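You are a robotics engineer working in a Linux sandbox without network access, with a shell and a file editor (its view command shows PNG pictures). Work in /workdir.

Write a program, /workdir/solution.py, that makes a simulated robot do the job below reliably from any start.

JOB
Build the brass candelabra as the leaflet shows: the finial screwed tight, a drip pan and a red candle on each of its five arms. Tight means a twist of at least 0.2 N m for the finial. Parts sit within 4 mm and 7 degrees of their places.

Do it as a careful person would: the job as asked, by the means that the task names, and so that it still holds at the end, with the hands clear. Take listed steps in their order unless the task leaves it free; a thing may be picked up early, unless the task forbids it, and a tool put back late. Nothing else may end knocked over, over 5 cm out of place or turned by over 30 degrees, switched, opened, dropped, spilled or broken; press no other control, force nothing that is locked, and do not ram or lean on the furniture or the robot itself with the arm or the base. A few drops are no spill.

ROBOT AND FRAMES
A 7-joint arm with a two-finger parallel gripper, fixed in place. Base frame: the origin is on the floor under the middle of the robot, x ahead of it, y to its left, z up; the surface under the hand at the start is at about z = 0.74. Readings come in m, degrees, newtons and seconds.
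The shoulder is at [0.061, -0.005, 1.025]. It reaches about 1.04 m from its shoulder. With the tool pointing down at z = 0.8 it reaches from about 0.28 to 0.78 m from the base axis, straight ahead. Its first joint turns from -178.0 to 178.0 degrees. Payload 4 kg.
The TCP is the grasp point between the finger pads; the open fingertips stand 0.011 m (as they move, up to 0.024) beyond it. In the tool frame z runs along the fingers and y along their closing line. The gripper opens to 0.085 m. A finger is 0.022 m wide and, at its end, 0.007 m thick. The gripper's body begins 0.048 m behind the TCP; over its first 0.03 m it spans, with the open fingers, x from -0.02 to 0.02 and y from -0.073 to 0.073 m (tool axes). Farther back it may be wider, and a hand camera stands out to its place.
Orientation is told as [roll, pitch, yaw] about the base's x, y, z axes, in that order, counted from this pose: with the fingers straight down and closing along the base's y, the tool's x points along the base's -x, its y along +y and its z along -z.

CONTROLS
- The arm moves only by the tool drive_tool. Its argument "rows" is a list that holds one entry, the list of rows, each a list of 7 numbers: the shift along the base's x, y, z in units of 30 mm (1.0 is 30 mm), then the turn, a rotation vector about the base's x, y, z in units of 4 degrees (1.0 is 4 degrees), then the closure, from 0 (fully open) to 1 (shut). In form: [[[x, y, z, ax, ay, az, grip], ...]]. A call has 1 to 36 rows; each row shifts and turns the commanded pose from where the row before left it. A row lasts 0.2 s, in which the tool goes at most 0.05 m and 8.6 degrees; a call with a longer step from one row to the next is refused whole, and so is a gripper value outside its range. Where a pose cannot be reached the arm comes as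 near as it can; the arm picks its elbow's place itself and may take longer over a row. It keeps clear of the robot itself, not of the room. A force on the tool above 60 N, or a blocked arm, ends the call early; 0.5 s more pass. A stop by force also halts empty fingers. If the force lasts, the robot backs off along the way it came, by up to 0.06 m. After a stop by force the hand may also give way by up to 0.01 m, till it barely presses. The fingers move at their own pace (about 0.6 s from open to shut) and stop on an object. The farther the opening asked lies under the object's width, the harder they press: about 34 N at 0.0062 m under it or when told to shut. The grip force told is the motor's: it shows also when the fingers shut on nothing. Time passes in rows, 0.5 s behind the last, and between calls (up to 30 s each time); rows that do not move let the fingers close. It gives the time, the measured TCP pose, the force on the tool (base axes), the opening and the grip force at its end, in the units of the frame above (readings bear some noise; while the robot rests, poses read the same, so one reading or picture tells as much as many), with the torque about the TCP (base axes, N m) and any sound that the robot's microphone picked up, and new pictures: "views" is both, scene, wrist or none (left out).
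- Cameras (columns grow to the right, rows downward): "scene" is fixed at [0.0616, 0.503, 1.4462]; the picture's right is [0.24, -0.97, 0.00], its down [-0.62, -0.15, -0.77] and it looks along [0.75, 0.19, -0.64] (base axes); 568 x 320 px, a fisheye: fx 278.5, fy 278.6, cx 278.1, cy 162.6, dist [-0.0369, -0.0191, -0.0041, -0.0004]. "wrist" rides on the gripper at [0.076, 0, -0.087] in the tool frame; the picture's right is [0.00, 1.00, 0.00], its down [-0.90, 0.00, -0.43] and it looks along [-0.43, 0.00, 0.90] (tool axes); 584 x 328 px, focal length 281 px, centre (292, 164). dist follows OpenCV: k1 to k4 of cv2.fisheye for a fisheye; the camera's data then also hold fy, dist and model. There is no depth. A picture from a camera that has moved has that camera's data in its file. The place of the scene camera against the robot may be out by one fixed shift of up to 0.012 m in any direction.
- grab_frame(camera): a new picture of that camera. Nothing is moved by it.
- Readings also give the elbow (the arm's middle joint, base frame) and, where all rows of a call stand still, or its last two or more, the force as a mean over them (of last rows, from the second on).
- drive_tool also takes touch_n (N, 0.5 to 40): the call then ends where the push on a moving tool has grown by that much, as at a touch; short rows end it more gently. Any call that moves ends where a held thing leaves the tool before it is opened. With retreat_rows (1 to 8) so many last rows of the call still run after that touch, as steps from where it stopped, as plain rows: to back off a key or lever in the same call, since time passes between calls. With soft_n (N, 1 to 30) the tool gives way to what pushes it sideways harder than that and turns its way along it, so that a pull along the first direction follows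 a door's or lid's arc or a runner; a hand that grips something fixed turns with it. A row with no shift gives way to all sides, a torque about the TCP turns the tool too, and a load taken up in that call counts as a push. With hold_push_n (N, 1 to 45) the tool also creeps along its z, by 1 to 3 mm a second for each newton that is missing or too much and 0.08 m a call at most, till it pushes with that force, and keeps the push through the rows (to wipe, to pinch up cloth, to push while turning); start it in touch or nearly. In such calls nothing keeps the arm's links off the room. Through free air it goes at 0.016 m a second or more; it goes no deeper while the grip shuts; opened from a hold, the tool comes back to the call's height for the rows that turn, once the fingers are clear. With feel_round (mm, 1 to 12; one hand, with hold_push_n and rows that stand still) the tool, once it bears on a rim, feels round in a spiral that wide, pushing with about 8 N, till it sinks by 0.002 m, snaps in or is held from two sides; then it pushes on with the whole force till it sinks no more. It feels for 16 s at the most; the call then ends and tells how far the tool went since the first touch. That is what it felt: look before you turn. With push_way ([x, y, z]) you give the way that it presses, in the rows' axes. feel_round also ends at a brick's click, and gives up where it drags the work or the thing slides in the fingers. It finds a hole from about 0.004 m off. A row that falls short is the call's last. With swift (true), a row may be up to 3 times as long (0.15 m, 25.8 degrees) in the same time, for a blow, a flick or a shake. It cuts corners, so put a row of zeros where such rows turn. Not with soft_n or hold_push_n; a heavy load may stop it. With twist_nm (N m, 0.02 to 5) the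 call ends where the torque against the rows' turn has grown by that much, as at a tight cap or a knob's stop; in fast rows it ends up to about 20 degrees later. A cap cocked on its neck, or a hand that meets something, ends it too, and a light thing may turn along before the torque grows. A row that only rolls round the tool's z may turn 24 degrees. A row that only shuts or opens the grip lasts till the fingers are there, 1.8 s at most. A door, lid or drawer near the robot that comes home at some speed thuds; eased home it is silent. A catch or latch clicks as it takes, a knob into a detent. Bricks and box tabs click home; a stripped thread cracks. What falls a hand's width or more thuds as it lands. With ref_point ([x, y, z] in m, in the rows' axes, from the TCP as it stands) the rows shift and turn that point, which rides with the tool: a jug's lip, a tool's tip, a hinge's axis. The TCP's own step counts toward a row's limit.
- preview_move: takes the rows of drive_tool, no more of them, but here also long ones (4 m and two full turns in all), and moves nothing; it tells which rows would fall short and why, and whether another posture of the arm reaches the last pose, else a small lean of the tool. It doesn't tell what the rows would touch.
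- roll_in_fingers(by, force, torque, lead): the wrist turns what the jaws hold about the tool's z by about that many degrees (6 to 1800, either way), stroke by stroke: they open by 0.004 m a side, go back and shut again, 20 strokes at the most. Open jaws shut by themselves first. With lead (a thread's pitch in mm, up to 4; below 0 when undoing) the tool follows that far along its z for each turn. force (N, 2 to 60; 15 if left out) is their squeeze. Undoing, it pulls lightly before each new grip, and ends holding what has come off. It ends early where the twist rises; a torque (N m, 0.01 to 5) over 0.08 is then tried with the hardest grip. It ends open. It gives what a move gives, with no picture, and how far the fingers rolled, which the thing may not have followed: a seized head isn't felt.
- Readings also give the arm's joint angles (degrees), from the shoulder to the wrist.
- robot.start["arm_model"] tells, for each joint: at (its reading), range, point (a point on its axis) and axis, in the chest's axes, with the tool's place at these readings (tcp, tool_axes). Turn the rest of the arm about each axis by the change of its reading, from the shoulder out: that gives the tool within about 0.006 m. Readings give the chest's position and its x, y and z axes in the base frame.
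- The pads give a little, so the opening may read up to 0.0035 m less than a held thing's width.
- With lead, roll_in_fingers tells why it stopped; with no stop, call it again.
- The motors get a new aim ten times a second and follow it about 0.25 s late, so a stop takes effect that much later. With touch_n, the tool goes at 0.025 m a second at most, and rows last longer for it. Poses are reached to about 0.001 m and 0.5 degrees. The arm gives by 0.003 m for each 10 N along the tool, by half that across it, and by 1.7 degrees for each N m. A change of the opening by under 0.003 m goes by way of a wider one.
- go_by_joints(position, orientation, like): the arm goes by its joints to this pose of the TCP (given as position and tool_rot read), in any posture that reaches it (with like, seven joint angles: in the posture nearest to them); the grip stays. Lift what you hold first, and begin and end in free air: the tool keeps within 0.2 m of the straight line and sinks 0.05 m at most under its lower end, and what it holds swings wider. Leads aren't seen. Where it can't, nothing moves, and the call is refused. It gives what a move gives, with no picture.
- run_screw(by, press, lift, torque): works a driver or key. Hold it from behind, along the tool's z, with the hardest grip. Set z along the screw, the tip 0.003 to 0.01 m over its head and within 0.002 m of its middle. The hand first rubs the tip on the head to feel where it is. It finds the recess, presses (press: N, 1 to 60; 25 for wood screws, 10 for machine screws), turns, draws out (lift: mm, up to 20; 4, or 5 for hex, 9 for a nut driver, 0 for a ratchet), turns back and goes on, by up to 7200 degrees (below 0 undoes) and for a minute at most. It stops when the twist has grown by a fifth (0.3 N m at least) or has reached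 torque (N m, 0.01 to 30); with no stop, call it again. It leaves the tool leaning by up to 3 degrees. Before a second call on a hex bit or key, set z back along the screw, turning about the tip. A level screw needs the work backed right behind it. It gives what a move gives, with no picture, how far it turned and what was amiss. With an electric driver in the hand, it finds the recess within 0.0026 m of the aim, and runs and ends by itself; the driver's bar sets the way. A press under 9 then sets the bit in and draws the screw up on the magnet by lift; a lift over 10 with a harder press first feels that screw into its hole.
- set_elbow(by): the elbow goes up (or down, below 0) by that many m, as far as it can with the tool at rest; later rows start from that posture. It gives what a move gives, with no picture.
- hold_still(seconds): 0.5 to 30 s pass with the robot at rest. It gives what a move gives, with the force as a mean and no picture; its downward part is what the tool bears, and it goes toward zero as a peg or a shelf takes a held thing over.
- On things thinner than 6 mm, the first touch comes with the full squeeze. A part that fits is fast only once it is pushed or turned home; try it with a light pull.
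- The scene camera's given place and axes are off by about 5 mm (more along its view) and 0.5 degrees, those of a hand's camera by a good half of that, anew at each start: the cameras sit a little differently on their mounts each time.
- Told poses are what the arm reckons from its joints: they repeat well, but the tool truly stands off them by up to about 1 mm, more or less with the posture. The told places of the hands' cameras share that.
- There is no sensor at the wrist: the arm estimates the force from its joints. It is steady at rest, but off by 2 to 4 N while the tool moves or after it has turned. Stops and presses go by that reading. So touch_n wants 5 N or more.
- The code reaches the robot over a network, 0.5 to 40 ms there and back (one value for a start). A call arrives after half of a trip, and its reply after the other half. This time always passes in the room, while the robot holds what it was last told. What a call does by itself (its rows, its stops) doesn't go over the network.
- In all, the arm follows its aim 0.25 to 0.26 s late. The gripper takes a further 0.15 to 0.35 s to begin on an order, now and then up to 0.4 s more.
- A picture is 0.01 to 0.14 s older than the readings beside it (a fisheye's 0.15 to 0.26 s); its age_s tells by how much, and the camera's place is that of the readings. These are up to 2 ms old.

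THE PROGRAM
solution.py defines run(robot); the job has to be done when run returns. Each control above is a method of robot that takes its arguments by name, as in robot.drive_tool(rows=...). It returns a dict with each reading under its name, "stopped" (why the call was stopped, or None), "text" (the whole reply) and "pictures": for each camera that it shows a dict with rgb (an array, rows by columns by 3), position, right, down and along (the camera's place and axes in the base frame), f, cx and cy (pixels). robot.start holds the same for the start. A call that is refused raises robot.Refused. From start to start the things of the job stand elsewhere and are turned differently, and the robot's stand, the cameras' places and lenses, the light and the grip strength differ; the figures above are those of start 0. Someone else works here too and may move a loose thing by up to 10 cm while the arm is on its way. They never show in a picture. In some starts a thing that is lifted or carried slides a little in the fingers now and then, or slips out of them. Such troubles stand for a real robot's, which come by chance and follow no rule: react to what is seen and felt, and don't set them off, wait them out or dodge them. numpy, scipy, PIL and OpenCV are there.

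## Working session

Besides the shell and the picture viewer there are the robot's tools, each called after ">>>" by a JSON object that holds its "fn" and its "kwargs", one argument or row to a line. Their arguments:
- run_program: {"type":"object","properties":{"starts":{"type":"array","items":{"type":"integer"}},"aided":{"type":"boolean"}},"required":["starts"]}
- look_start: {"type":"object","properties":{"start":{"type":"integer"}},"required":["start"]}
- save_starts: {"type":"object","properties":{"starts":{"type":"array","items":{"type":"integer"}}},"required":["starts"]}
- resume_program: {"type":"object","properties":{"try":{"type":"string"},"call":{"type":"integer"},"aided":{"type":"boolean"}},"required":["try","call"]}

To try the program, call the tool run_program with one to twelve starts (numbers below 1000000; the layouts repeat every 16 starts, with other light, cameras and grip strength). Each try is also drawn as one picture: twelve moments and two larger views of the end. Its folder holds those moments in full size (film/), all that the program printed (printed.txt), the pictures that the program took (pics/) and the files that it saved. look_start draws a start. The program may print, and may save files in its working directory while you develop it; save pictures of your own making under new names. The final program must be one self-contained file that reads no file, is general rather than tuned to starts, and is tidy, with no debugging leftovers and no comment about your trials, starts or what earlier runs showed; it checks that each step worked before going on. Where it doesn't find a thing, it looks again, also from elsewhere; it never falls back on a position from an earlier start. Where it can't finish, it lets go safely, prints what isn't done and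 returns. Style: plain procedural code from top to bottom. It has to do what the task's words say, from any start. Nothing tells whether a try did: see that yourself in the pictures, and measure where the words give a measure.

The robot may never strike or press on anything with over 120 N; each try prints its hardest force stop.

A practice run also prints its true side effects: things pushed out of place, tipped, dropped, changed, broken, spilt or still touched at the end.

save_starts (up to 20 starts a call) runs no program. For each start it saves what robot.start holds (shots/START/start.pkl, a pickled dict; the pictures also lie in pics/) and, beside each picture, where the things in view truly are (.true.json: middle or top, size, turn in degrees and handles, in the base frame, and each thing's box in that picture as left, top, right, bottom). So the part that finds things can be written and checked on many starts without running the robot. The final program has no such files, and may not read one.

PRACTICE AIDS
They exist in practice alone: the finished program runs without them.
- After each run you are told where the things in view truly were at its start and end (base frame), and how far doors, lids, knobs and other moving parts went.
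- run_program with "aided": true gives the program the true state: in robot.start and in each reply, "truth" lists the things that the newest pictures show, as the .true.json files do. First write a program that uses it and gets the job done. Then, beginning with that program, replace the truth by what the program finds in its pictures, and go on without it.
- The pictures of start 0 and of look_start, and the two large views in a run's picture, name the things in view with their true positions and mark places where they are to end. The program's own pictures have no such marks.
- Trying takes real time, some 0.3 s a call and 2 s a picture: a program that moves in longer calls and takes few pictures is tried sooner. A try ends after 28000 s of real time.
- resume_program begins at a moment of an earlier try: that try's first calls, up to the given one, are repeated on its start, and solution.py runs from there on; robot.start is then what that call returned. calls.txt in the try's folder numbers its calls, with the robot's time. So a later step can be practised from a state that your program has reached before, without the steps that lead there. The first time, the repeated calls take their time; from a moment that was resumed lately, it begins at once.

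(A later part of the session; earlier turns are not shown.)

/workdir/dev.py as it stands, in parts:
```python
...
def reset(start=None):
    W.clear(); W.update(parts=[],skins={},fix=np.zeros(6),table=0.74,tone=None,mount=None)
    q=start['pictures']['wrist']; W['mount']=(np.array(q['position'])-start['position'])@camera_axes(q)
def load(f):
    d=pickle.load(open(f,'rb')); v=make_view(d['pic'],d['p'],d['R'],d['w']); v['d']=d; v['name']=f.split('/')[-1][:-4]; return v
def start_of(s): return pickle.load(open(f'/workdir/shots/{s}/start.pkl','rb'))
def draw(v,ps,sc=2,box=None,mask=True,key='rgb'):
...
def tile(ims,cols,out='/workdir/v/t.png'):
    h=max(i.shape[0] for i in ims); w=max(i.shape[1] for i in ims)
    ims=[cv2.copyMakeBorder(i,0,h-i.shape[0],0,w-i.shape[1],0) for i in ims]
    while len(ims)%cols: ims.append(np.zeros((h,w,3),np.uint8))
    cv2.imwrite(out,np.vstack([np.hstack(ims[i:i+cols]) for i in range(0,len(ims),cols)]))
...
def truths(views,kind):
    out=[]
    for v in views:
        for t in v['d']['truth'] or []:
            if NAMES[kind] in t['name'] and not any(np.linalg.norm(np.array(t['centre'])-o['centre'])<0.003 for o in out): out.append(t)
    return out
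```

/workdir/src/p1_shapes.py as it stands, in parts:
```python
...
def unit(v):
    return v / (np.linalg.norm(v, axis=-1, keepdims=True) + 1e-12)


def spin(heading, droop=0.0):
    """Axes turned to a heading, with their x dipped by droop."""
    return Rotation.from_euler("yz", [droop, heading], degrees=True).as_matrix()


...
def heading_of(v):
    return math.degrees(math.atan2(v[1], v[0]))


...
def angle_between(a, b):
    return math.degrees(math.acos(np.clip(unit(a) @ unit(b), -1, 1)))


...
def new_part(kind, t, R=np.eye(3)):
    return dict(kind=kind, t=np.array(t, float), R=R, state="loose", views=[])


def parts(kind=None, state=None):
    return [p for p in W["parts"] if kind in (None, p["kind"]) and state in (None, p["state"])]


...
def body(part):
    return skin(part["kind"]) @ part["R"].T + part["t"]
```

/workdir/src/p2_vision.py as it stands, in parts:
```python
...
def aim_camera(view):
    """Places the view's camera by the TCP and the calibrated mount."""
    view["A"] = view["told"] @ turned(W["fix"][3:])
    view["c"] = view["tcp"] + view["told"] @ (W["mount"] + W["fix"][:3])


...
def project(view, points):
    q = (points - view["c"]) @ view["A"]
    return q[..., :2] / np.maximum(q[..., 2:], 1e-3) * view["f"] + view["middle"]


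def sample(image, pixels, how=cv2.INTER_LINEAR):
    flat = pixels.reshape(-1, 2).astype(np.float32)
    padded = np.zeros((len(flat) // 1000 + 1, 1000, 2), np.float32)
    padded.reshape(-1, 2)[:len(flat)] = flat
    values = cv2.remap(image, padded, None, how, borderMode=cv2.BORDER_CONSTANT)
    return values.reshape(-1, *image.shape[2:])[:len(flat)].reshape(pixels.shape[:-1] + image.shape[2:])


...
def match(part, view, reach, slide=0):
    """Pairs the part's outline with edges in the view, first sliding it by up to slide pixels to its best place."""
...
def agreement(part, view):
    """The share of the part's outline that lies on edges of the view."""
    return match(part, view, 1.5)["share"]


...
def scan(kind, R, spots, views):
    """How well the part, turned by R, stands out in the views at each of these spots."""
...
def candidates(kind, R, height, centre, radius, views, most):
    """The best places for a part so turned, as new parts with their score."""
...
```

View /workdir/v/t.png

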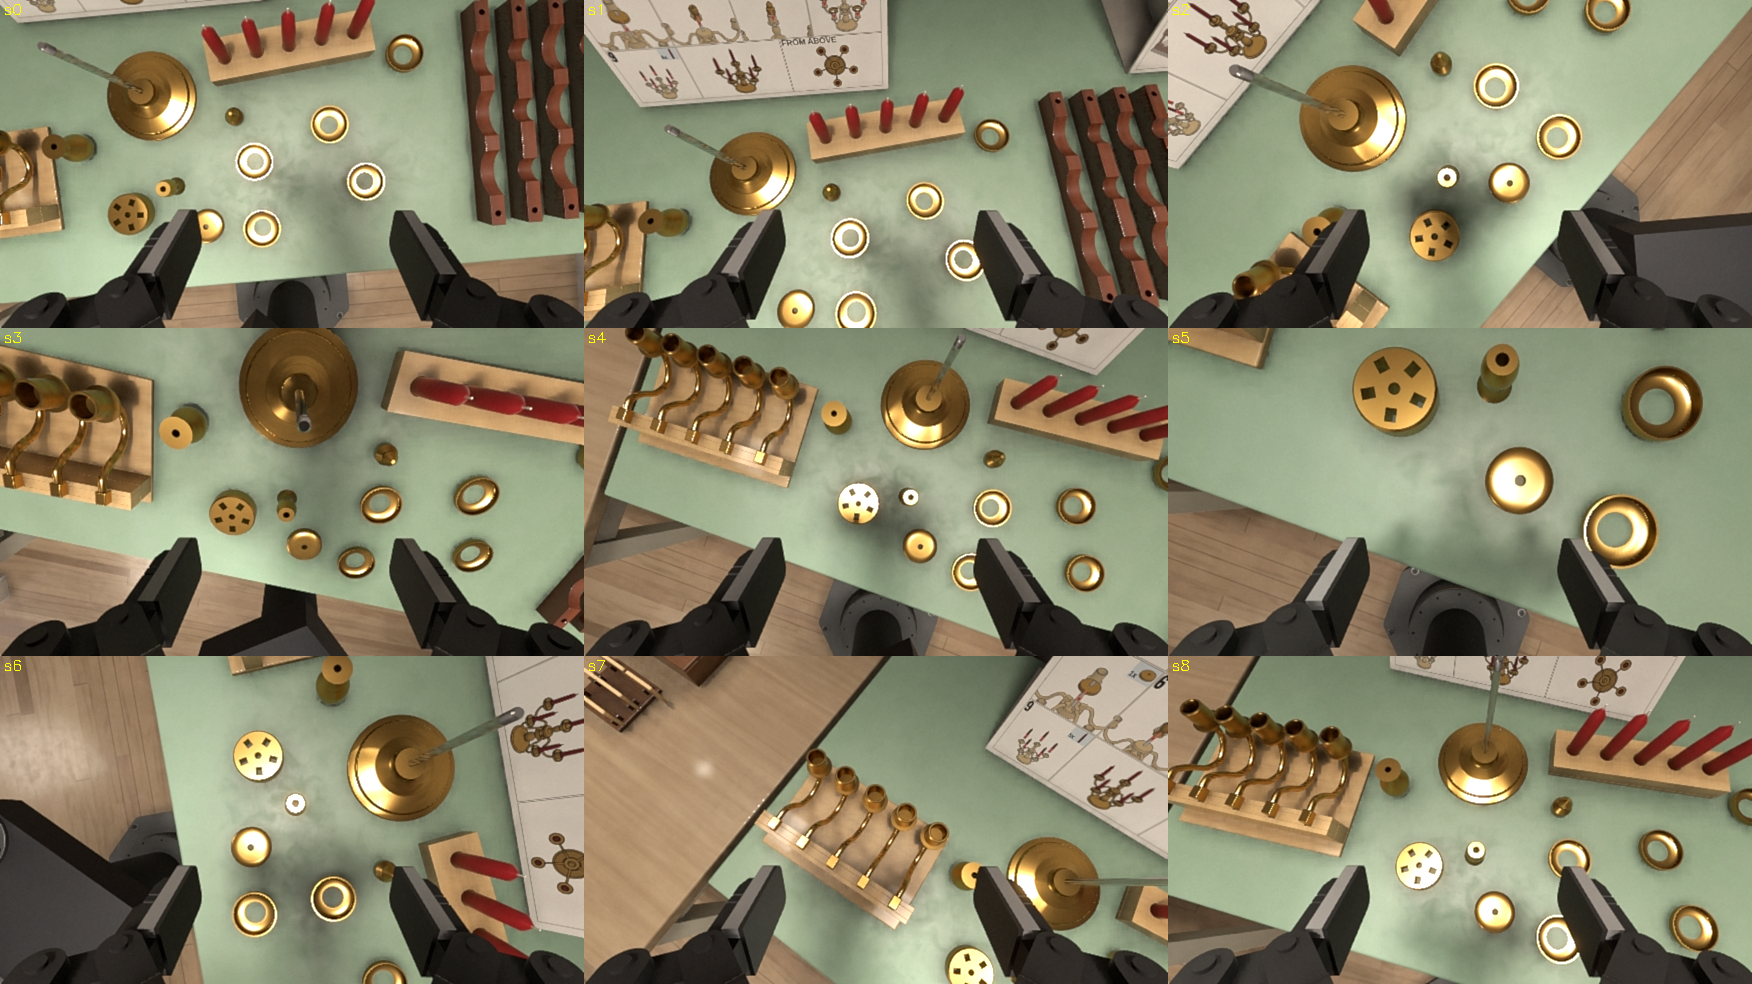

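```bash
cd /workdir; cat > t3.py <<'E'
from dev import *
FLAT=(10,10,0,0,0,0)
def boot(V):
    # anchors from the first views
    anchors=[]
    for kind,n in (('foot',1),('pan',3),('hub',1)):
        C=sorted([c for v in V[:3] for c in candidates(kind,np.eye(3),W['table'],np.array([0.35,0.4]),0.4,[v],n)],key=lambda c:-c['score'])
        k=0
        for c in C:
            if k<n and c['score']>0.55 and all(gap(c['t'],a['t'])>0.04 for a in anchors): anchors.append(c); k+=1
    for a in anchors:
        a['views']=[v for v in V if match(a,v,2,8)['share']>0.5]
    fit(anchors,FLAT,(2,),8,calibrate=True)
    fit(anchors,FLAT,(2,2,1.5),3,calibrate=True)
    return anchors
for s in map(int,sys.argv[1:]):
    reset(start_of(s)); V=[load(f'ds/{s}/s{i}.pkl') for i in (0,4,1,2,3,6,7,8)]; t0=time.time()
    A=boot(V)
    print(s,'fix',W['fix'][:3]*1000,np.degrees(W['fix'][3:]),'table',round(W['table'],4),round(time.time()-t0,1))
    for a in A:
        T=truths(V,a['kind']); t=min(T,key=lambda t:gap(t['centre'],a['t']))
        print('   ',a['kind'],(a['t'][:2]-t['centre'][:2])*1000,' '.join(f"{v['name']}:{agreement(a,v):.2f}{'' if any(v is u for u in a['views']) else '-'}" for v in V))
E
python t3.py 0 1 2 3 11 12
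```

```text
0 fix [-0.32  0.84 -5.36] [-0.01 -0.13  0.37] table 0.7394 1.5
    foot [ 0.03 -0.14] s0:0.86 s4:0.91 s1:0.83- s2:0.86- s3:0.91 s6:0.90- s7:0.25- s8:0.77-
    pan [-0.99 -0.4 ] s0:0.96 s4:0.77 s1:0.92 s2:0.00- s3:0.74 s6:0.00- s7:0.00- s8:0.66
    pan [-0.64 -0.66] s0:0.97 s4:0.82 s1:0.95 s2:0.56 s3:0.71 s6:0.66 s7:0.00- s8:0.84
    pan [ 0.03 -0.16] s0:0.80 s4:0.78 s1:0.83 s2:0.77 s3:0.77 s6:0.76 s7:0.03- s8:0.84
    hub [-0.69 -0.23] s0:0.68- s4:0.42- s1:0.00- s2:0.65 s3:0.69 s6:0.68 s7:0.33- s8:0.61-
1 fix [-2.34 -2.3  -4.52] [-0.13 -0.18 -0.01] table 0.7403 1.5
    foot [ 0.32 -0.34] s0:0.90 s4:0.92 s1:0.80 s2:0.89- s3:0.89- s6:0.88 s7:0.75- s8:0.84
    pan [ 0.66 -0.11] s0:0.80 s4:0.78 s1:0.77 s2:0.00- s3:0.76 s6:0.00- s7:0.00- s8:0.71
    pan [0.54 0.53] s0:0.90 s4:0.92 s1:0.92 s2:0.51 s3:0.78 s6:0.81 s7:0.00- s8:0.77
    pan [0.67 0.02] s0:0.90 s4:0.45- s1:0.85 s2:0.80- s3:0.79 s6:0.78 s7:0.00- s8:0.71-
    hub [ 0.1  -0.41] s0:0.09- s4:0.34- s1:0.00- s2:0.57 s3:0.59 s6:0.60 s7:0.21- s8:0.33-
2 fix [ 1.94 -2.43  1.13] [ 0.01 -0.12 -0.11] table 0.7394 1.3
    foot [-0.46  0.18] s0:0.74 s4:0.80 s1:0.71 s2:0.75 s3:0.88 s6:0.81 s7:0.86 s8:0.72
    pan [0.4  0.19] s0:0.92 s4:0.77 s1:0.94 s2:0.00- s3:0.75 s6:0.00- s7:0.00- s8:0.67
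    pan [-0.04 -0.13] s0:0.88 s4:0.00- s1:0.87 s2:0.77 s3:0.46 s6:0.78 s7:0.00- s8:0.00-
    pan [-0.4   0.14] s0:0.84 s4:0.80 s1:0.85 s2:0.00- s3:0.85 s6:0.94 s7:0.00- s8:0.75
    hub [-3. -1.] s0:0.00- s4:0.22- s1:0.00- s2:0.21- s3:0.36- s6:0.26- s7:0.22- s8:0.23-
3 fix [0.2  1.36 2.99] [ 0.01 -0.23  0.09] table 0.7415 1.3
    foot [-0.52 -0.82] s0:0.77 s4:0.90 s1:0.77 s2:0.86 s3:0.72- s6:0.89- s7:0.88 s8:0.87
    pan [0.36 0.35] s0:0.93 s4:0.72 s1:0.83 s2:0.00- s3:0.72 s6:0.00- s7:0.00- s8:0.68
    pan [0.06 0.07] s0:0.92 s4:0.84 s1:0.86 s2:0.00- s3:0.69 s6:0.25- s7:0.00- s8:0.79
    pan [0.27 0.21] s0:0.84 s4:0.13- s1:0.92 s2:0.79 s3:0.10- s6:0.72 s7:0.00- s8:0.00-
    hub [-0.65 -0.33] s0:0.00- s4:0.43 s1:0.00- s2:0.58- s3:0.59 s6:0.69 s7:0.33- s8:0.51-
11 fix [ 0.17 -0.82 -4.88] [ 0.17 -0.41 -0.28] table 0.7401 1.4
    foot [-1.19  0.11] s0:0.77- s4:0.84 s1:0.82- s2:0.81- s3:0.90- s6:0.81- s7:0.74 s8:0.78
    pan [-1.15  0.82] s0:0.94 s4:0.66- s1:0.93 s2:0.00- s3:0.11- s6:0.00- s7:0.00- s8:0.80
    pan [-1.55  0.41] s0:0.88 s4:0.89 s1:0.89 s2:0.82 s3:0.83 s6:0.94 s7:0.00- s8:0.80
    pan [-0.49 -0.07] s0:0.87 s4:0.87 s1:0.89 s2:0.79- s3:0.79 s6:0.95 s7:0.00- s8:0.94
    hub [-1.14  0.16] s0:0.65- s4:0.55- s1:0.00- s2:0.38- s3:0.64 s6:0.32- s7:0.59- s8:0.35-
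12 fix [-0.19  0.72 -2.79] [ 0.28  0.04 -0.21] table 0.7401 2.1
    foot [0.07 0.05] s0:0.10- s4:0.90 s1:0.06- s2:0.06- s3:0.91 s6:0.86 s7:0.30- s8:0.82
    pan [0.32 0.42] s0:0.99 s4:0.90 s1:0.95 s2:0.85 s3:0.58 s6:0.86 s7:0.00- s8:0.09-
    pan [-0.3   0.26] s0:0.86 s4:0.88 s1:0.92 s2:0.09- s3:0.84 s6:0.88 s7:0.00- s8:0.79
    pan [-0.21  0.31] s0:0.86 s4:0.89 s1:0.89 s2:0.78 s3:0.69 s6:0.83 s7:0.00- s8:0.91
    hub [-0.41 -0.21] s0:0.34- s4:0.43- s1:0.00- s2:0.52- s3:0.62 s6:0.45- s7:0.18- s8:0.28-
```

```bash
cd /workdir; cat > t4.py <<'E'
from dev import *
reset(start_of(11)); V=[load(f'ds/11/s{i}.pkl') for i in range(9)]
W['fix']=np.r_[np.array([0.17,-0.82,-4.88])/1000,np.radians([0.17,-0.41,-0.28])]
for v in V: aim_camera(v)
def ray(v,u,w): return v['A']@np.r_[(np.array([u,w])-v['middle'])/v['f'],1]
def on(v,u,w,z=0.74):
    d=ray(v,u,w); return v['c']+d*(z-v['c'][2])/d[2]
v=V[1]; a=on(v,639-584,107); b=on(v,888-584,88); print(a,b,heading_of(b-a),np.linalg.norm(b-a))
e=unit(b-a); d=ray(v,590-584,10); p=v['c']+d*((a-v['c'])@e)/(d@e); print(p,p-a,angle_between(p-a,UP))
E
python t4.py; ls runs/004_start0 runs/004_start0/pics | head -60
```

```text
[0.29 0.8  0.74] [0.6  0.49 0.74] -44.90872809576321 0.4279882454983191
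[0.37 0.87 0.84] [0.07 0.07 0.1 ] 45.10885708842521
runs/004_start0:
arms.pkl
arms.png
arms2.pkl
arms2.png
arms3.pkl
arms3.png
calls.txt
candle.pkl
candle.png
cover.pkl
cover.png
film
film.png
foot.pkl
foot.png
hub.pkl
hub.png
hub2.pkl
hub2.png
pan.pkl
pan.png
pics
printed.txt
rod.pkl
rod.png
slim.pkl
slim.png
solution.py
thick.pkl
thick.png

runs/004_start0/pics:
000_scene.json
000_scene.png
000_wrist.json
000_wrist.png
006_wrist.json
006_wrist.png
011_wrist.json
011_wrist.png
016_wrist.json
016_wrist.png
021_wrist.json
021_wrist.png
026_wrist.json
026_wrist.png
031_wrist.json
031_wrist.png
036_wrist.json
036_wrist.png
041_wrist.json
041_wrist.png
045_wrist.json
045_wrist.png
050_wrist.json
050_wrist.png
055_wrist.json
055_wrist.png
059_wrist.json
```

View /workdir/start0/pics/000_scene.png

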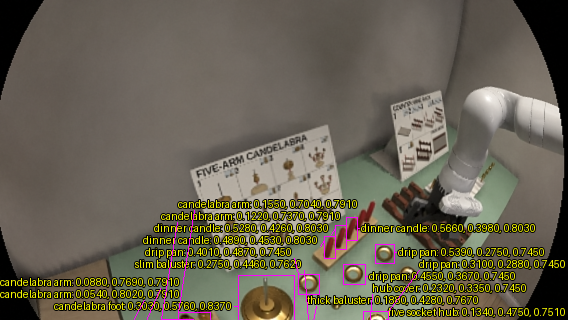

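```bash
cd /workdir; cat >> t4.py <<'E'
v=V[7]; a2=on(v,985-584,748-656); d=ray(v,1046-584,4); p=v['c']+d*((a2-v['c'])@e)/(d@e); print(a2,p,p-a2,angle_between(p-a2,UP))
n=np.array([-e[1],e[0],0]); 
class P: pass
ims=[]
for v in (V[1],V[7],V[0],V[2]):
    im=draw(v,[],1,mask=False)
    for ang,col in ((45,(0,0,255)),(25,(255,0,0))):
        for o in (a,b):
            q=project(v,np.array([o,o+0.25*(UP*math.cos(math.radians(ang))+n*math.sin(math.radians(ang)))])).astype(int); cv2.line(im,tuple(q[0]),tuple(q[1]),col,1)
    ims.append(im)
tile(ims,2)
E
python t4.py
```

```text
[0.29 0.8  0.74] [0.6  0.49 0.74] -44.90872809576321 0.4279882454983191
[0.37 0.87 0.84] [0.07 0.07 0.1 ] 45.10885708842521
[0.3  0.79 0.74] [0.41 0.91 0.78] [0.12 0.12 0.04] 75.1633749133543
```

View /workdir/v/t.png

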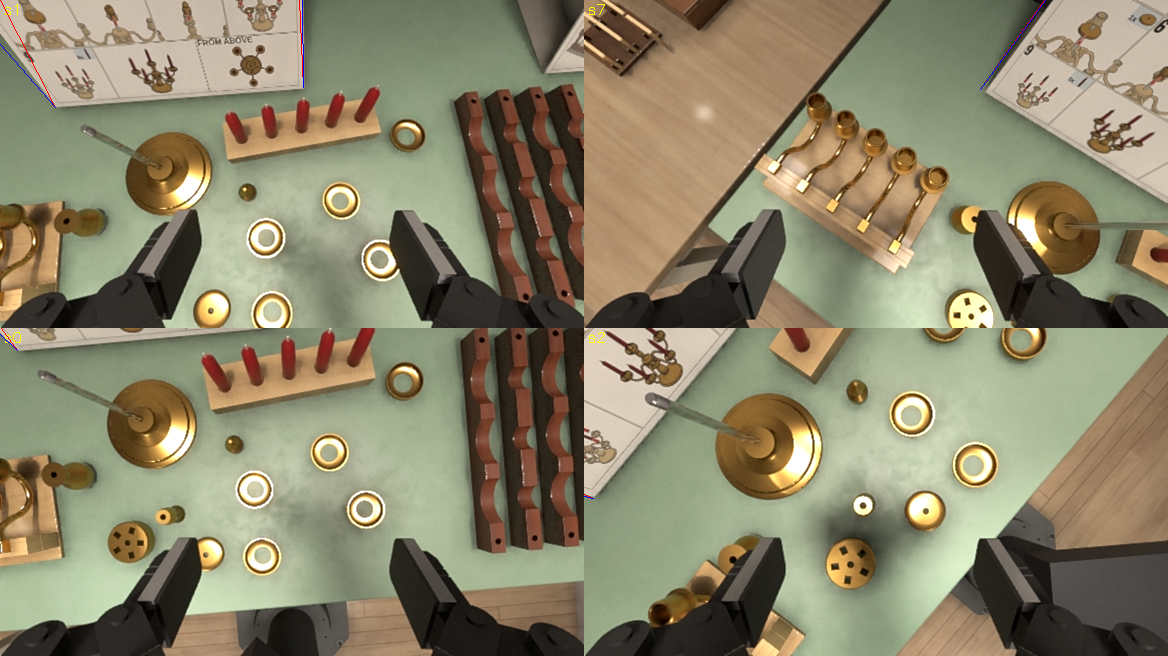

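```bash
cd /workdir; cat > src/p3_find.py <<'E'


# ---------------------------------------------------------------- finding the parts

FLAT = (10, 10, 0, 0, 0, 0)  # how a part that stands on something may move in a fit
BENCH = np.array([0.32, 0.48])
COUNT = dict(foot=1, hub=1, thick=1, cover=1, slim=1, finial=1, pan=5, candle=5, arm=5)
CANDLE_REST, ARM_REST, ARM_DROOP = 0.008, 0.0605, 3.8


def refitted(part, views, give=FLAT, slide=3, **options):
    """A copy of the part fitted to these views, with the mean share of its outline that they bear out."""
    copy = dict(part, views=views)
    fit([copy], give, (2, 1.5, 1.5), slide, **options)
    copy["share"] = np.mean([agreement(copy, view) for view in views])
    return copy


def calibrate(views):
    """Fits the camera's mount so that the plainest parts stand in one place in all views."""
    anchors = []
    for kind, most in (("foot", 1), ("pan", 4)):
        found = [c for view in views[:2] for c in candidates(kind, np.eye(3), W["table"], BENCH, 0.4, [view], most)]
        for c in sorted(found, key=lambda c: -c["score"]):
            if c["score"] > 0.55 and all(gap(c["t"], a["t"]) > 0.04 for a in anchors):
                copies = [refitted(c, [view], slide=8) for view in views if match(c, view, 1.5)["sight"] > 0.6]
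                c["views"] = [copy["views"][0] for copy in copies if copy["share"] > 0.62]
                anchors.append(c)
    fit(anchors, FLAT, (2,), 8, calibrate=True)
    fit(anchors, FLAT, (2, 2, 1.5), 3, calibrate=True)


def judged(part, views, give=FLAT):
    """The part fitted to the views that show it, with a merit that tells how plainly they do."""
    views = [view for view in views if match(part, view, 1.5)["sight"] > 0.6]
    views = [view for view in views if scan(part["kind"], part["R"], part["t"][None], [view])[0] > 0.25]
    if not views:
        return dict(part, merit=0)
    part = refitted(part, views, give, 2)
    part["views"] = [view for view in views if agreement(part, view) > 0.6 * part["share"]]
    part["merit"] = (part["share"] + scan(part["kind"], part["R"], part["t"][None], part["views"])[0]) / 2
    return part


def overlaps(part, others):
    """Whether the part would take up the place of one of the others."""
    points = body(part)
    for other in others:
        for a, b in ((points, other), (body(other), part)):
            q, shape = (a - b["t"]) @ b["R"] - SHAPES[b["kind"]]["centre"], SHAPES[b["kind"]]["profile"]
            top = 0.03 if b["kind"] == "foot" else shape[:, 1].max()
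            if ((gap(q, (0, 0)) < 0.8 * shape[:, 0].max()) & (q[:, 2] > -0.002) & (q[:, 2] < top)).any():
                return True
    return False


def adopt(found, least):
    """Adds the best of the found parts to the known ones, as far as parts of their kind are missing."""
    for part in sorted(found, key=lambda p: -p["merit"]):
        if part["merit"] > least and len(parts(part["kind"])) < COUNT[part["kind"]] and not overlaps(part, parts()):
            W["parts"].append(part)


def find_standing(kind, centre, radius, views):
    """Parts of this kind that stand upright near centre."""
    height = W["table"] + CANDLE_REST * (kind == "candle")
    found = candidates(kind, np.eye(3), height, centre, radius, views, COUNT[kind] + 3)
    return [judged(part, views) for part in found]


def find_racked_arms(centre, radius, views):
    """Arms that hang in the rack near centre: first their cups, then the way each points."""
    cup = SHAPES["arm"]["centre"]
    height = W["table"] + ARM_REST + (spin(0, ARM_DROOP) @ cup)[2]
    found = []
    for spot in candidates("cup", np.eye(3), height, centre, radius, views, 9):
        turns = [spin(heading, ARM_DROOP) for heading in range(0, 360, 4)]
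        R = max(turns, key=lambda R: sum(
            sample(view["brass"] * view["clear"], project(view, spot["t"] + (ARM_TUBE - cup) @ R.T)).sum()
            for view in views))
        found.append(judged(new_part("arm", spot["t"] - R @ cup, R), views, (5, 5, 1, 0, 0, 5)))
    return found
E
cat > t5.py <<'E'
from dev import *
for s in map(int,sys.argv[2:]):
    reset(start_of(s)); V=[load(f'ds/{s}/s{i}.pkl') for i in (0,4,1,2,3,6,7,8)]; t0=time.time()
    calibrate(V); t1=time.time()
    F=[p for k in COUNT if k!='arm' for p in find_standing(k,BENCH,0.42,V)]; t2=time.time()
    F+=find_racked_arms(np.array([0.1,0.75]),0.25,V); t3=time.time()
    adopt(F,0.4)
    fit(parts(),FLAT,(1.5,1.5),calibrate=True)
    print(s,'fix',W['fix'][:3]*1000,np.degrees(W['fix'][3:]),'table',round(W['table'],4),np.diff([t0,t1,t2,t3,time.time()]).round(1),len(parts()))
    for k in COUNT:
        T=truths(V,k); out=''
        for a in parts(k):
            c=a['t'] if k!='arm' else a['t']+a['R']@[0.0575,0,0]
            e=min([gap(t['centre'],c) for t in T]+[0.099])*1000
            out+=f" [{a['merit']:.2f} n{len(a['views'])} e{e:.1f}]"
        rest=[f"{p['merit']:.2f}" for p in F if p['kind']==k and not any(p is q for q in parts()) and p['merit']>0.3 and not overlaps(p,parts(k))]
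        print('   ',k,out,'rest',*rest)
    pickle.dump(dict(W,parts=[dict(p,views=[v['name'] for v in p['views']]) for p in parts()]),open(f'ds/{s}/world.pkl','wb'))
    if sys.argv[1]=='d': tile([draw(v,parts(),1.5,mask=False) for v in (V[0],V[1],V[6],V[7])],2)
E
python t5.py d 0 11
```

```text
0 fix [-0.44  0.67 -5.62] [-0.02 -0.13  0.35] table 0.7394 [1.4 8.2 1.1 0.5] 21
    foot  [0.88 n8 e0.2] rest
    hub  [0.66 n6 e0.8] rest 0.31
    thick  [0.89 n5 e0.9] rest 0.50 0.40 0.44
    cover  [0.94 n6 e1.1] rest 0.36 0.30 0.34
    slim  [0.73 n6 e0.8] rest 0.44 0.34 0.34
    finial  [0.84 n7 e99.0] rest 0.60 0.48 0.33
    pan  [0.86 n5 e0.9] [0.85 n7 e0.0] [0.85 n2 e99.0] [0.84 n7 e0.8] [0.84 n5 e0.2] rest 0.54 0.36
    candle  [0.76 n2 e54.1] [0.74 n2 e93.6] [0.70 n4 e1.1] [0.66 n5 e0.6] [0.64 n5 e1.3] rest
    arm  [0.85 n2 e1.1] [0.84 n2 e1.0] [0.82 n5 e46.8] [0.82 n2 e1.4] [0.82 n3 e0.3] rest
11 fix [-0.03 -1.52 -5.19] [ 0.12 -0.35 -0.23] table 0.7398 [1.  7.6 1.8 0.6] 20
    foot  [0.85 n7 e1.1] rest
    hub  [0.58 n7 e0.6] rest
    thick  [0.90 n6 e1.3] rest 0.44 0.35 0.32
    cover  [0.92 n7 e1.2] rest 0.33
    slim  [0.67 n6 e1.1] rest 0.31 0.40 0.30
    finial  [0.77 n7 e99.0] rest 0.55 0.34
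    pan  [0.92 n2 e0.8] [0.88 n5 e0.9] [0.83 n7 e0.5] [0.83 n7 e0.4] [0.79 n3 e99.0] rest 0.50 0.36
    candle  [0.70 n2 e99.0] [0.65 n4 e46.3] [0.62 n5 e1.2] [0.59 n5 e0.2] [0.58 n6 e0.8] rest 0.41
    arm  [0.73 n3 e2.6] [0.73 n3 e46.5] [0.68 n3 e1.1] [0.66 n3 e2.7] rest
```

View /workdir/v/t.png

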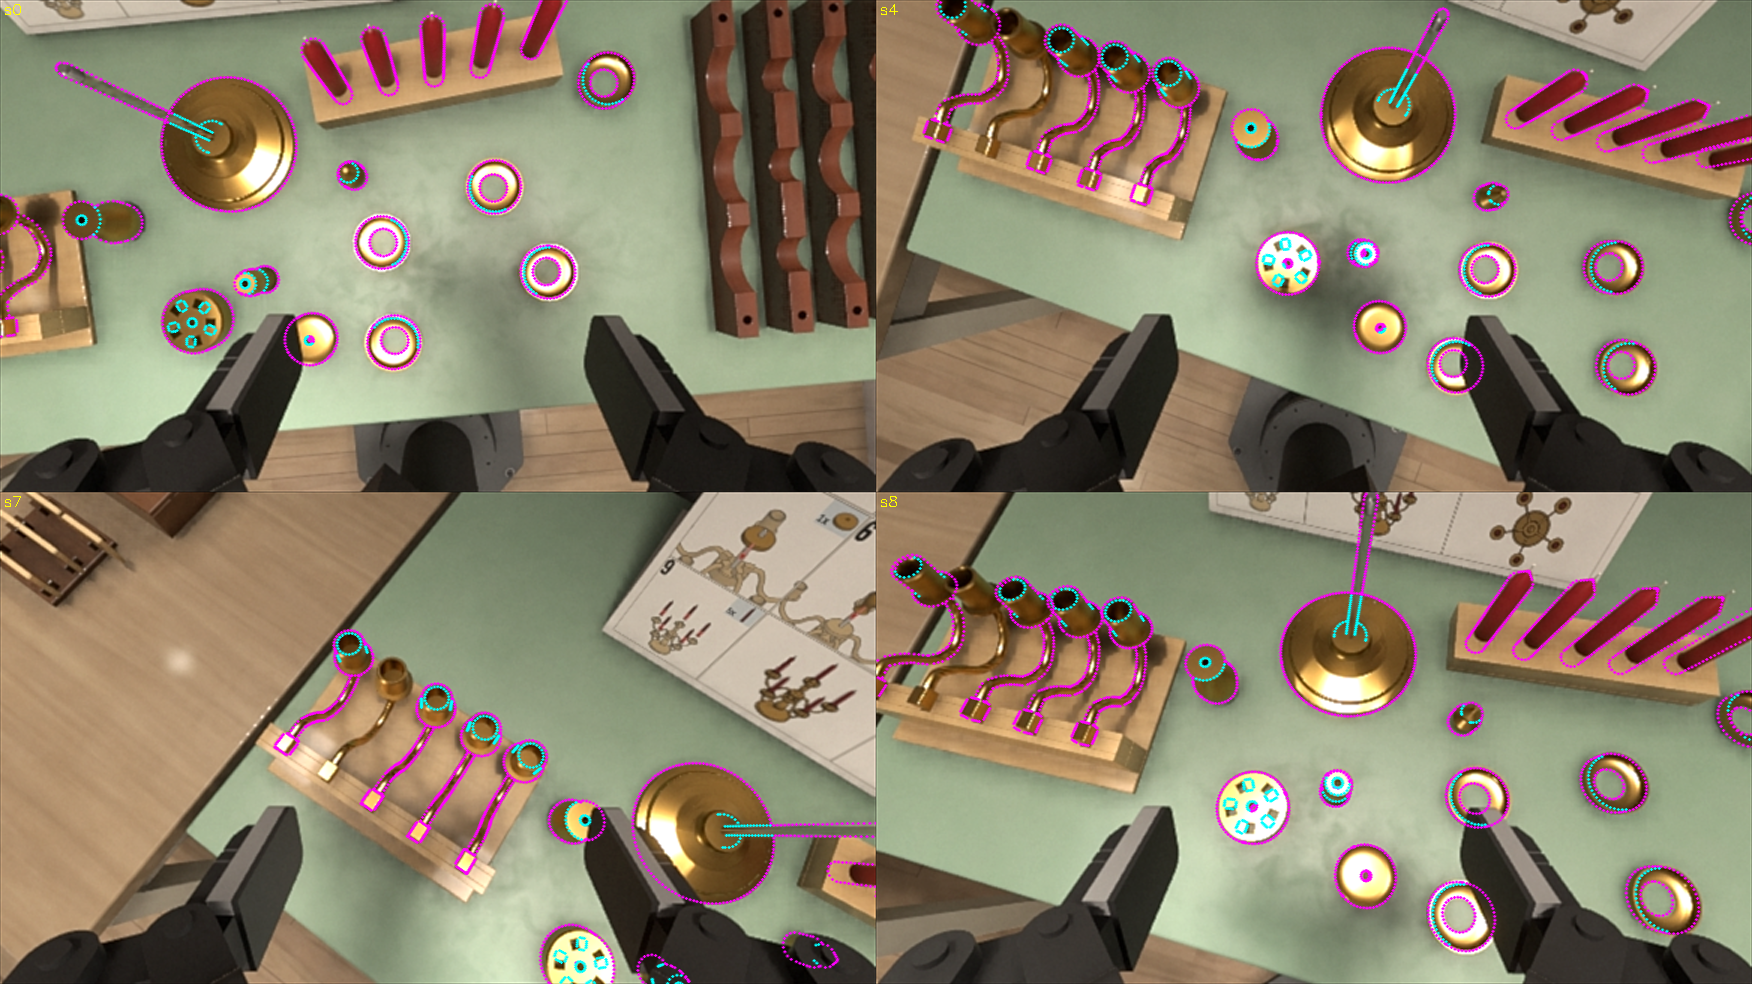

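```bash
cd /workdir; cat src/x5.py | head -60; grep -v '^ *q ' runs/007_start0/printed.txt | cut -c1-260 | head -50
```

```text
ROD=np.array([0.3021,0.5763,0.934])
def run(robot):
    init(robot)
    go([0.3,0.35,1.05],hand(120)); go([0.3,0.35,1.05],hand(60))
    # thick
    for name,base,gz,w,head,lean,seat in [('thick',[0.1863,0.4278,0.74],0.020,0.042,62,25,0.778),('hub',[0.1325,0.4751,0.74],0.016,0.062,20,25,0.833)]:
        base=np.array(base); R=hand(head,lean)
        g=base+[0,0,gz]-R[:,2]*(tip(w)-0.009)
        travel(g+[0,0,0.08],R); go(w=w+0.018); pic(name+'0')
        go(g+[0,0,0.03]); go(g,touch_n=8); show('down'); joints()
        go(w=0,rest=2); show('shut'); pic(name+'1',name)
        off=S['R'].T@(base-S['p'])
        go(g+[0,0,0.1]); show('lift'); pic(name+'2',name)
        R=hand(62,lean); p=ROD+[0,0,0.006]-R@off
        travel(p,R,1.02); settle(p,R); show('hover'); joints(); pic(name+'3',name)
        r=go(p-[0,0,0.025],touch_n=6); show('thread'); pic(name+'4',name,'foot')
        if r['stopped']:
            r=go(n=2,hold_push_n=8,feel_round=4,push_way=[0,0,-1]); show('feel'); pic(name+'5',name,'foot')
        q=S['p'].copy(); q[2]=p[2]-0.940+seat-0.003
        r=go(q,touch_n=8); show('lower'); pic(name+'6',name,'foot')
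        go(S['p']+[0,0,0.002]); go(w=w+0.015,rest=3); show('open'); pic(name+'7',name,'foot')
        go(S['p']+[0,0,0.15]); show('away')
    for i,(t,h,l,d) in enumerate([([0.30,0.576,0.85],62,25,0.22),([0.12,0.73,0.79],80,45,0.33),([0.155,0.70,0.79],80,50,0.22),([0.155,0.70,0.79],120,55,0.24),([0.155,0.70,0.79],135,45,0.24),([0.12,0.72,0.79],45,50,0.24),([0.09,0.76,0.79],80,55,0.22)]):
        travel(*over(t,h,l,d),1.05); show(f'r{i}'); joints(); pic(f'r{i}')
down t 11.4 p [0.1844, 0.4223, 0.7724] err [ 0.8 -0.5  0.2] rot [-0.1, 24.9, -118.0] F [0.3, 0.2, -0.1] w 0.0598 gf 0.0 stop None
      >> joints allow a turn about the tool's z of: [240.0, -280.0]
shut t 12.9 p [0.1845, 0.4224, 0.7725] err [ 0.6 -0.2  0.2] rot [-0.1, 24.9, -118.0] F [1.4, 0.2, -0.5] w 0.0388 gf 33.2 stop None
      >> mean force: [1.44, -0.16, 0.1] | joints allow a turn about the tool's z of: [240.0, -280.0]
      T thick baluster [0.187, 0.428, 0.767] yaw -51.0 tilt 0 [0.74, 0.795]
lift t 14.0 p [0.183, 0.4222, 0.8725] err [-0.6 -0.6  0.3] rot [-0.1, 24.8, -117.9] F [1.4, 0.1, -3.3] w 0.0388 gf 34.1 stop None
      >> joints allow a turn about the tool's z of: [120.0, -260.0]
      T thick baluster [0.186, 0.427, 0.867] yaw -51.0 tilt 0 [0.84, 0.895]
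hover t 20.9 p [0.3004, 0.5707, 0.9715] err [ 0.2 -0.2 -1. ] rot [0.0, 25.0, -118.0] F [2.5, 0.3, -3.6] w 0.0388 gf 33.8 stop None
      >> joints allow a turn about the tool's z of: [210.0, -230.0]
      T thick baluster [0.303, 0.576, 0.966] yaw -51.0 tilt 0 [0.939, 0.994]
thread t 22.5 p [0.3001, 0.5708, 0.9473] err [-0.1 -0.1 -0.2] rot [0.0, 25.0, -118.0] F [-0.2, -1.2, -2.6] w 0.0388 gf 33.8 stop None
      >> joints allow a turn about the tool's z of: [210.0, -230.0]
      T candelabra foot [0.303, 0.576, 0.837] yaw -55.0 tilt 0 [0.74, 0.934]
      T thick baluster [0.303, 0.576, 0.942] yaw -51.0 tilt 0 [0.915, 0.97]
lower t 28.6 p [0.3007, 0.5714, 0.8123] err [0.6 0.6 4.8] rot [-0.1, 25.4, -118.0] F [-2.9, 0.7, 3.0] w 0.0388 gf 33.9 stop None
      >> joints allow a turn about the tool's z of: [230.0, -240.0]
      T candelabra foot [0.303, 0.576, 0.837] yaw -55.0 tilt 0 [0.74, 0.934]
      T thick baluster [0.303, 0.577, 0.807] yaw -51.0 tilt 0 [0.78, 0.835]
open t 32.3 p [0.3002, 0.5711, 0.8124] err [-0.2 -0.3  0.1] rot [-0.2, 25.1, -118.2] F [-1.6, 1.7, 0.1] w 0.057 gf 0.0 stop None
      >> mean force: [-1.45, 1.35, -0.59] | joints allow a turn about the tool's z of: [220.0, -240.0]
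      T candelabra foot [0.303, 0.576, 0.837] yaw -55.0 tilt 0 [0.74, 0.934]
      T thick baluster [0.303, 0.576, 0.803] yaw -50.0 tilt 0 [0.776, 0.831]
away t 33.7 p [0.2998, 0.5703, 0.9599] err [-0.4 -0.8 -2.5] rot [-0.3, 25.0, -118.2] F [-0.7, 1.0, -2.8] w 0.057 gf 0.3 stop None
      >> joints allow a turn about the tool's z of: [210.0, -230.0]
down t 41.9 p [0.1289, 0.4741, 0.765] err [0.2 0.4 0.3] rot [0.5, 24.9, -159.5] F [-0.9, 0.5, -0.1] w 0.0805 gf 0.0 stop None
      >> joints allow a turn about the tool's z of: [160.0, -310.0]
shut t 43.9 p [0.1288, 0.4737, 0.7651] err [ 0.1 -0.1  0.3] rot [0.5, 24.9, -159.5] F [-0.4, 1.8, 0.1] w 0.0616 gf 33.7 stop None
      >> mean force: [-0.51, 0.84, 0.19] | joints allow a turn about the tool's z of: [160.0, -310.0]
      T five socket hub [0.134, 0.475, 0.751] yaw -65.0 tilt 0 [0.74, 0.762]
      T hub cover [0.232, 0.335, 0.745] yaw -24.0 tilt 0 [0.74, 0.751]
lift t 45.0 p [0.1287, 0.4732, 0.8645] err [ 0.  -0.5 -0.2] rot [0.6, 24.8, -159.5] F [-0.1, 0.6, -5.9] w 0.0616 gf 33.7 stop None
      >> joints allow a turn about the tool's z of: [10.0, -310.0]
      T five socket hub [0.133, 0.475, 0.851] yaw -65.0 tilt 0 [0.84, 0.862]
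      T hub cover [0.232, 0.335, 0.745] yaw -24.0 tilt 0 [0.74, 0.751]
hover t 53.4 p [0.3004, 0.5728, 0.9646] err [-0.   0.1 -0.5] rot [0.4, 24.8, -117.7] F [-1.6, 1.2, -3.8] w 0.0616 gf 33.9 stop None
      >> joints allow a turn about the tool's z of: [210.0, -230.0]
      T five socket hub [0.303, 0.577, 0.951] yaw -24.0 tilt 0 [0.94, 0.962]
      T hub cover [0.232, 0.335, 0.745] yaw -24.0 tilt 0 [0.74, 0.751]
thread t 55.1 p [0.3006, 0.5726, 0.9462] err [ 0.2 -0.1  6.1] rot [0.4, 24.8, -117.7] F [1.5, -2.4, -3.3] w 0.0616 gf 33.6 stop stopped in row 1: the force on the tool changed by as much as was asked; the commanded pose now lies on the row's line, as far along
      >> joints allow a turn about the tool's z of: [210.0, -230.0] | stopped in row 1: the force on the tool changed by as much as was asked; the commanded pose now lies on the row's line, as far along as the tool got
      T candelabra foot [0.303, 0.576, 0.837] yaw -55.0 tilt 0 [0.74, 0.934]
      T five socket hub [0.303, 0.577, 0.933] yaw -24.0 tilt 0 [0.921, 0.944]
      T hub cover [0.232, 0.335, 0.745] yaw -24.0 tilt 0 [0.74, 0.751]
feel t 65.8 p [0.3006, 0.5718, 0.8666] err [  0.   -0.8 -79.6] rot [-0.5, 25.0, -118.1] F [0.8, -0.6, -5.0] w 0.0616 gf 33.5 stop None
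      >> mean force: [1.47, -1.42, -2.5] | joints allow a turn about the tool's z of: [220.0, -230.0] | the tool went since the first touch: [0.0003, -0.0011, -0.0799]
      T candelabra foot [0.303, 0.576, 0.837] yaw -55.0 tilt 0 [0.74, 0.934]
      T five socket hub [0.303, 0.576, 0.853] yaw -23.0 tilt 1 [0.841, 0.864]
      T hub cover [0.232, 0.335, 0.745] yaw -24.0 tilt 0 [0.74, 0.751]
lower t 66.8 p [0.3006, 0.5711, 0.8559] err [ 0.  -0.7  0.8] rot [-0.3, 25.1, -118.0] F [1.6, -1.3, -1.6] w 0.0616 gf 33.5 stop None
```

```bash
cd /workdir; cut -c1-250 runs/009_start0/printed.txt | sed -n 1,48p;  cut -c1-300 runs/009_start0/printed.txt | tail -32
```

```text
   wanted [  92.   26.   -0.  100. -117.  -35.   86.]
flip t 82.4 p [0.2, 0.6001, 1.0002] err [0.  0.1 0.2] rot [0.0, 45.8, -134.0] F [2.0, -1.3, -0.5] w 0.0851 gf 0.1 stop None
      q [88.5, 26.6, -4.6, 99.7, -115.0, -37.1, 85.3]
      q [95.5, 30.3, -4.5, 94.4, -116.3, -42.7, 82.5]
down t 85.7 p [0.1454, 0.6264, 0.8276] err [-0.1  0.1  0.4] rot [0.1, 46.3, -133.9] F [0.3, 0.3, 2.2] w 0.0315 gf 0.1 stop None
      >> joints allow a turn about the tool's z of: [220.0, -130.0]
      q [102.0, 47.2, 5.5, 101.9, -89.7, -31.5, 45.4]
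shut t 87.3 p [0.1454, 0.6264, 0.8275] err [-0.1  0.1  0.2] rot [0.1, 46.3, -133.9] F [-0.1, -0.2, 0.6] w 0.0119 gf 33.6 stop None
      >> mean force: [-0.09, -0.19, 1.18] | joints allow a turn about the tool's z of: [220.0, -130.0]
lift t 89.8 p [0.1447, 0.6254, 0.9968] err [-0.8 -0.6 -0.1] rot [0.0, 46.2, -134.0] F [-1.4, -1.7, -2.7] w 0.0119 gf 34.3 stop None
      >> joints allow a turn about the tool's z of: [10.0, -90.0]
      q [95.4, 30.2, -4.6, 94.4, -116.7, -42.8, 83.0]
standoff t 90.9 p [0.2583, 0.631, 0.9944] err [-0.   0.1 -0.2] rot [-0.3, 50.2, -131.4] F [-1.4, -0.7, -2.3] w 0.0119 gf 33.7 stop None
      >> joints allow a turn about the tool's z of: [100.0, -90.0]
      q [86.1, 29.7, 2.3, 99.3, -104.2, -26.4, 80.3]
      T five socket hub [0.303, 0.576, 0.842] yaw -23.0 tilt 0 [0.831, 0.853]
      T hub cover [0.232, 0.335, 0.745] yaw -24.0 tilt 0 [0.74, 0.751]
hover t 91.9 p [0.3106, 0.5838, 0.9943] err [-0.3 -0.8 -0.3] rot [-0.3, 50.3, -131.4] F [0.4, 0.2, -0.8] w 0.0119 gf 34.1 stop None
      >> joints allow a turn about the tool's z of: [170.0, -100.0]
      q [81.3, 25.7, 6.3, 106.8, -93.7, -18.4, 73.8]
low t 93.4 p [0.3107, 0.5843, 0.9069] err [-0.2 -0.3 -0.7] rot [-0.2, 50.3, -131.5] F [-0.9, 0.3, -2.5] w 0.0119 gf 34.0 stop None
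      >> joints allow a turn about the tool's z of: [290.0, -350.0]
      q [76.8, 35.4, 0.1, 111.4, -58.7, -24.9, 37.3]
enter t 95.3 p [0.3108, 0.5845, 0.8951] err [-0.1 -0.1  0.5] rot [-0.2, 50.2, -131.4] F [1.3, -0.8, 0.4] w 0.0119 gf 33.9 stop None
      >> joints allow a turn about the tool's z of: [290.0, -350.0]
insert t 96.4 p [0.3115, 0.5845, 0.88] err [ 0.6 -0.1 -0.6] rot [-0.2, 50.3, -131.4] F [-0.2, -0.8, -1.3] w 0.0119 gf 34.5 stop None
      >> joints allow a turn about the tool's z of: [290.0, -350.0]
      q [74.7, 38.9, -2.8, 112.1, -52.9, -28.6, 31.6]
      T five socket hub [0.303, 0.576, 0.842] yaw -23.0 tilt 0 [0.831, 0.853]
      T hub cover [0.232, 0.335, 0.745] yaw -24.0 tilt 0 [0.74, 0.751]
turned t 99.6 p [0.3139, 0.5707, 0.881] err [-0.3  0.3  0.6] rot [0.0, 50.3, 156.6] F [0.6, -1.9, -1.1] w 0.0119 gf 33.5 stop None
      >> joints allow a turn about the tool's z of: [250.0, -120.0]
      q [86.5, 64.4, -1.2, 49.7, -132.9, -89.4, 58.5]
open t 101.1 p [0.3142, 0.5706, 0.8807] err [-0.   0.2  0.3] rot [0.1, 50.3, 156.6] F [1.0, -1.9, -1.2] w 0.0171 gf 0.2 stop None
      >> mean force: [1.01, -1.6, -0.96] | joints allow a turn about the tool's z of: [250.0, -120.0]
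back t 104.8 p [0.3103, 0.5852, 0.9361] err [-0.8  0.6  0.5] rot [0.1, 50.4, -131.1] F [0.0, -0.3, -1.2] w 0.0171 gf 0.0 stop None
      >> joints allow a turn about the tool's z of: [240.0, -350.0]
away t 107.3 p [0.3104, 0.5846, 0.9999] err [-0.5  0.   0.1] rot [0.0, 50.4, -131.3] F [-0.4, 0.8, -3.5] w 0.07 gf 0.0 stop None
      >> mean force: [-0.14, 0.53, -3.2] | joints allow a turn about the tool's z of: [220.0, -100.0]
      q [77.1, 25.3, 0.2, 106.2, -94.3, -21.3, 75.7]
      T five socket hub [0.303, 0.576, 0.843] yaw -96.0 tilt 3 [0.83, 0.856]
      T hub cover [0.232, 0.335, 0.745] yaw -24.0 tilt 0 [0.74, 0.751]
      q [95.3, 35.1, -10.2, 86.0, -116.4, -49.4, 83.8]
down t 112.8 p [0.1105, 0.6588, 0.8268] err [-1.1 -0.2 -0.4] rot [0.0, 46.5, -134.0] F [-1.4, -0.3, -1.1] w 0.0318 gf 0.1 stop None
      >> joints allow a turn about the tool's z of: [280.0, -120.0]
      q [101.1, 50.3, -1.2, 93.7, -96.7, -38.0, 53.6]
shut t 114.6 p [0.1112, 0.6592, 0.827] err [-0.1  0.3 -0.1] rot [0.0, 46.4, -134.0] F [-1.3, 0.1, -0.5] w 0.0119 gf 33.6 stop None
      >> mean force: [-1.35, 0.28, -0.81] | joints allow a turn about the tool's z of: [280.0, -120.0]
      >> joints allow a turn about the tool's z of: [220.0, -220.0]
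      q [52.5, 45.5, -2.4, 95.5, 2.6, 39.2, -1.2]
shut t 317.8 p [0.3509, 0.403, 0.767] err [ 0.1 -0.1 -0.1] rot [0.0, -0.1, -125.0] F [0.3, -0.7, 0.9] w 0.0262 gf 33.7 stop None
      >> mean force: [0.07, -0.58, 1.03] | joints allow a turn about the tool's z of: [220.0, -220.0]
lift t 319.6 p [0.3503, 0.4026, 1.0267] err [-0.5 -0.4 -0.4] rot [-0.1, -0.2, -124.9] F [-0.6, 0.7, -3.4] w 0.0262 gf 33.7 stop None
      >> joints allow a turn about the tool's z of: [220.0, -220.0]
hover t 327.7 p [0.3028, 0.5753, 0.9687] err [-0.2  0.  -0.3] rot [0.0, -0.1, -125.0] F [-0.4, 0.9, -2.1] w 0.0262 gf 33.8 stop None
      >> joints allow a turn about the tool's z of: [180.0, -200.0]
      q [65.7, 48.0, -3.4, 47.3, 2.5, 84.8, -13.2]
thread t 329.6 p [0.3033, 0.576, 0.9558] err [0.3 0.7 0.8] rot [0.0, 0.0, -125.0] F [0.7, -0.7, 2.2] w 0.0262 gf 33.5 stop None
      >> joints allow a turn about the tool's z of: [180.0, -210.0]
roll t 388.6 p [0.3036, 0.5761, 0.9535] err [0.3 0.7 0.8] rot [0.0, 0.4, -125.5] F [1.6, 0.8, -0.7] w 0.0388 gf 0.1 stop None
      >> mean force: [1.76, 1.18, -0.63] | fingers rolled: 720.0 | strokes: 6
      q [63.8, 48.3, -8.4, 49.9, 6.4, 81.7, -15.8]
      T candelabra foot [0.303, 0.576, 0.837] yaw -55.0 tilt 0 [0.74, 0.934]
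      T five socket hub [0.303, 0.575, 0.842] yaw 43.0 tilt 0 [0.831, 0.853]
      T hub cover [0.401, 0.633, 0.745] yaw 161.0 tilt 0 [0.74, 0.751]
      T slim baluster [0.275, 0.446, 0.762] yaw -39.0 tilt 0 [0.74, 0.785]
roll t 447.9 p [0.3032, 0.5757, 0.9515] err [0.3 0.7 0.8] rot [-0.6, -0.1, -125.5] F [0.7, -0.9, 0.7] w 0.0388 gf 0.1 stop None
      >> mean force: [0.69, -0.68, 0.59] | fingers rolled: 720.0 | strokes: 6
      q [62.8, 48.8, -10.3, 49.6, 7.2, 82.1, -16.1]
      T candelabra foot [0.303, 0.576, 0.837] yaw -55.0 tilt 0 [0.74, 0.934]
      T five socket hub [0.303, 0.575, 0.842] yaw 43.0 tilt 0 [0.831, 0.853]
      T hub cover [0.401, 0.633, 0.745] yaw 161.0 tilt 0 [0.74, 0.751]
      T slim baluster [0.275, 0.446, 0.762] yaw -39.0 tilt 0 [0.74, 0.785]
roll t 516.8 p [0.3037, 0.5762, 0.951] err [0.3 0.7 0.8] rot [-0.7, 0.1, -124.3] F [-0.3, -1.4, 0.9] w 0.0392 gf 0.0 stop the twist at the wrist rose to the torque asked for
      >> mean force: [-0.62, -1.34, 0.91] | fingers rolled: 711.0 | strokes: 7 | stopped: the twist at the wrist rose to the torque asked for
      q [62.5, 48.8, -10.8, 49.8, 7.5, 81.8, -15.0]
      T candelabra foot [0.303, 0.576, 0.837] yaw -55.0 tilt 0 [0.74, 0.934]
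      T five socket hub [0.304, 0.575, 0.842] yaw 43.0 tilt 0 [0.831, 0.853]
      T hub cover [0.401, 0.633, 0.745] yaw 161.0 tilt 0 [0.74, 0.751]
      T slim baluster [0.275, 0.446, 0.762] yaw -39.0 tilt 0 [0.74, 0.785]
```

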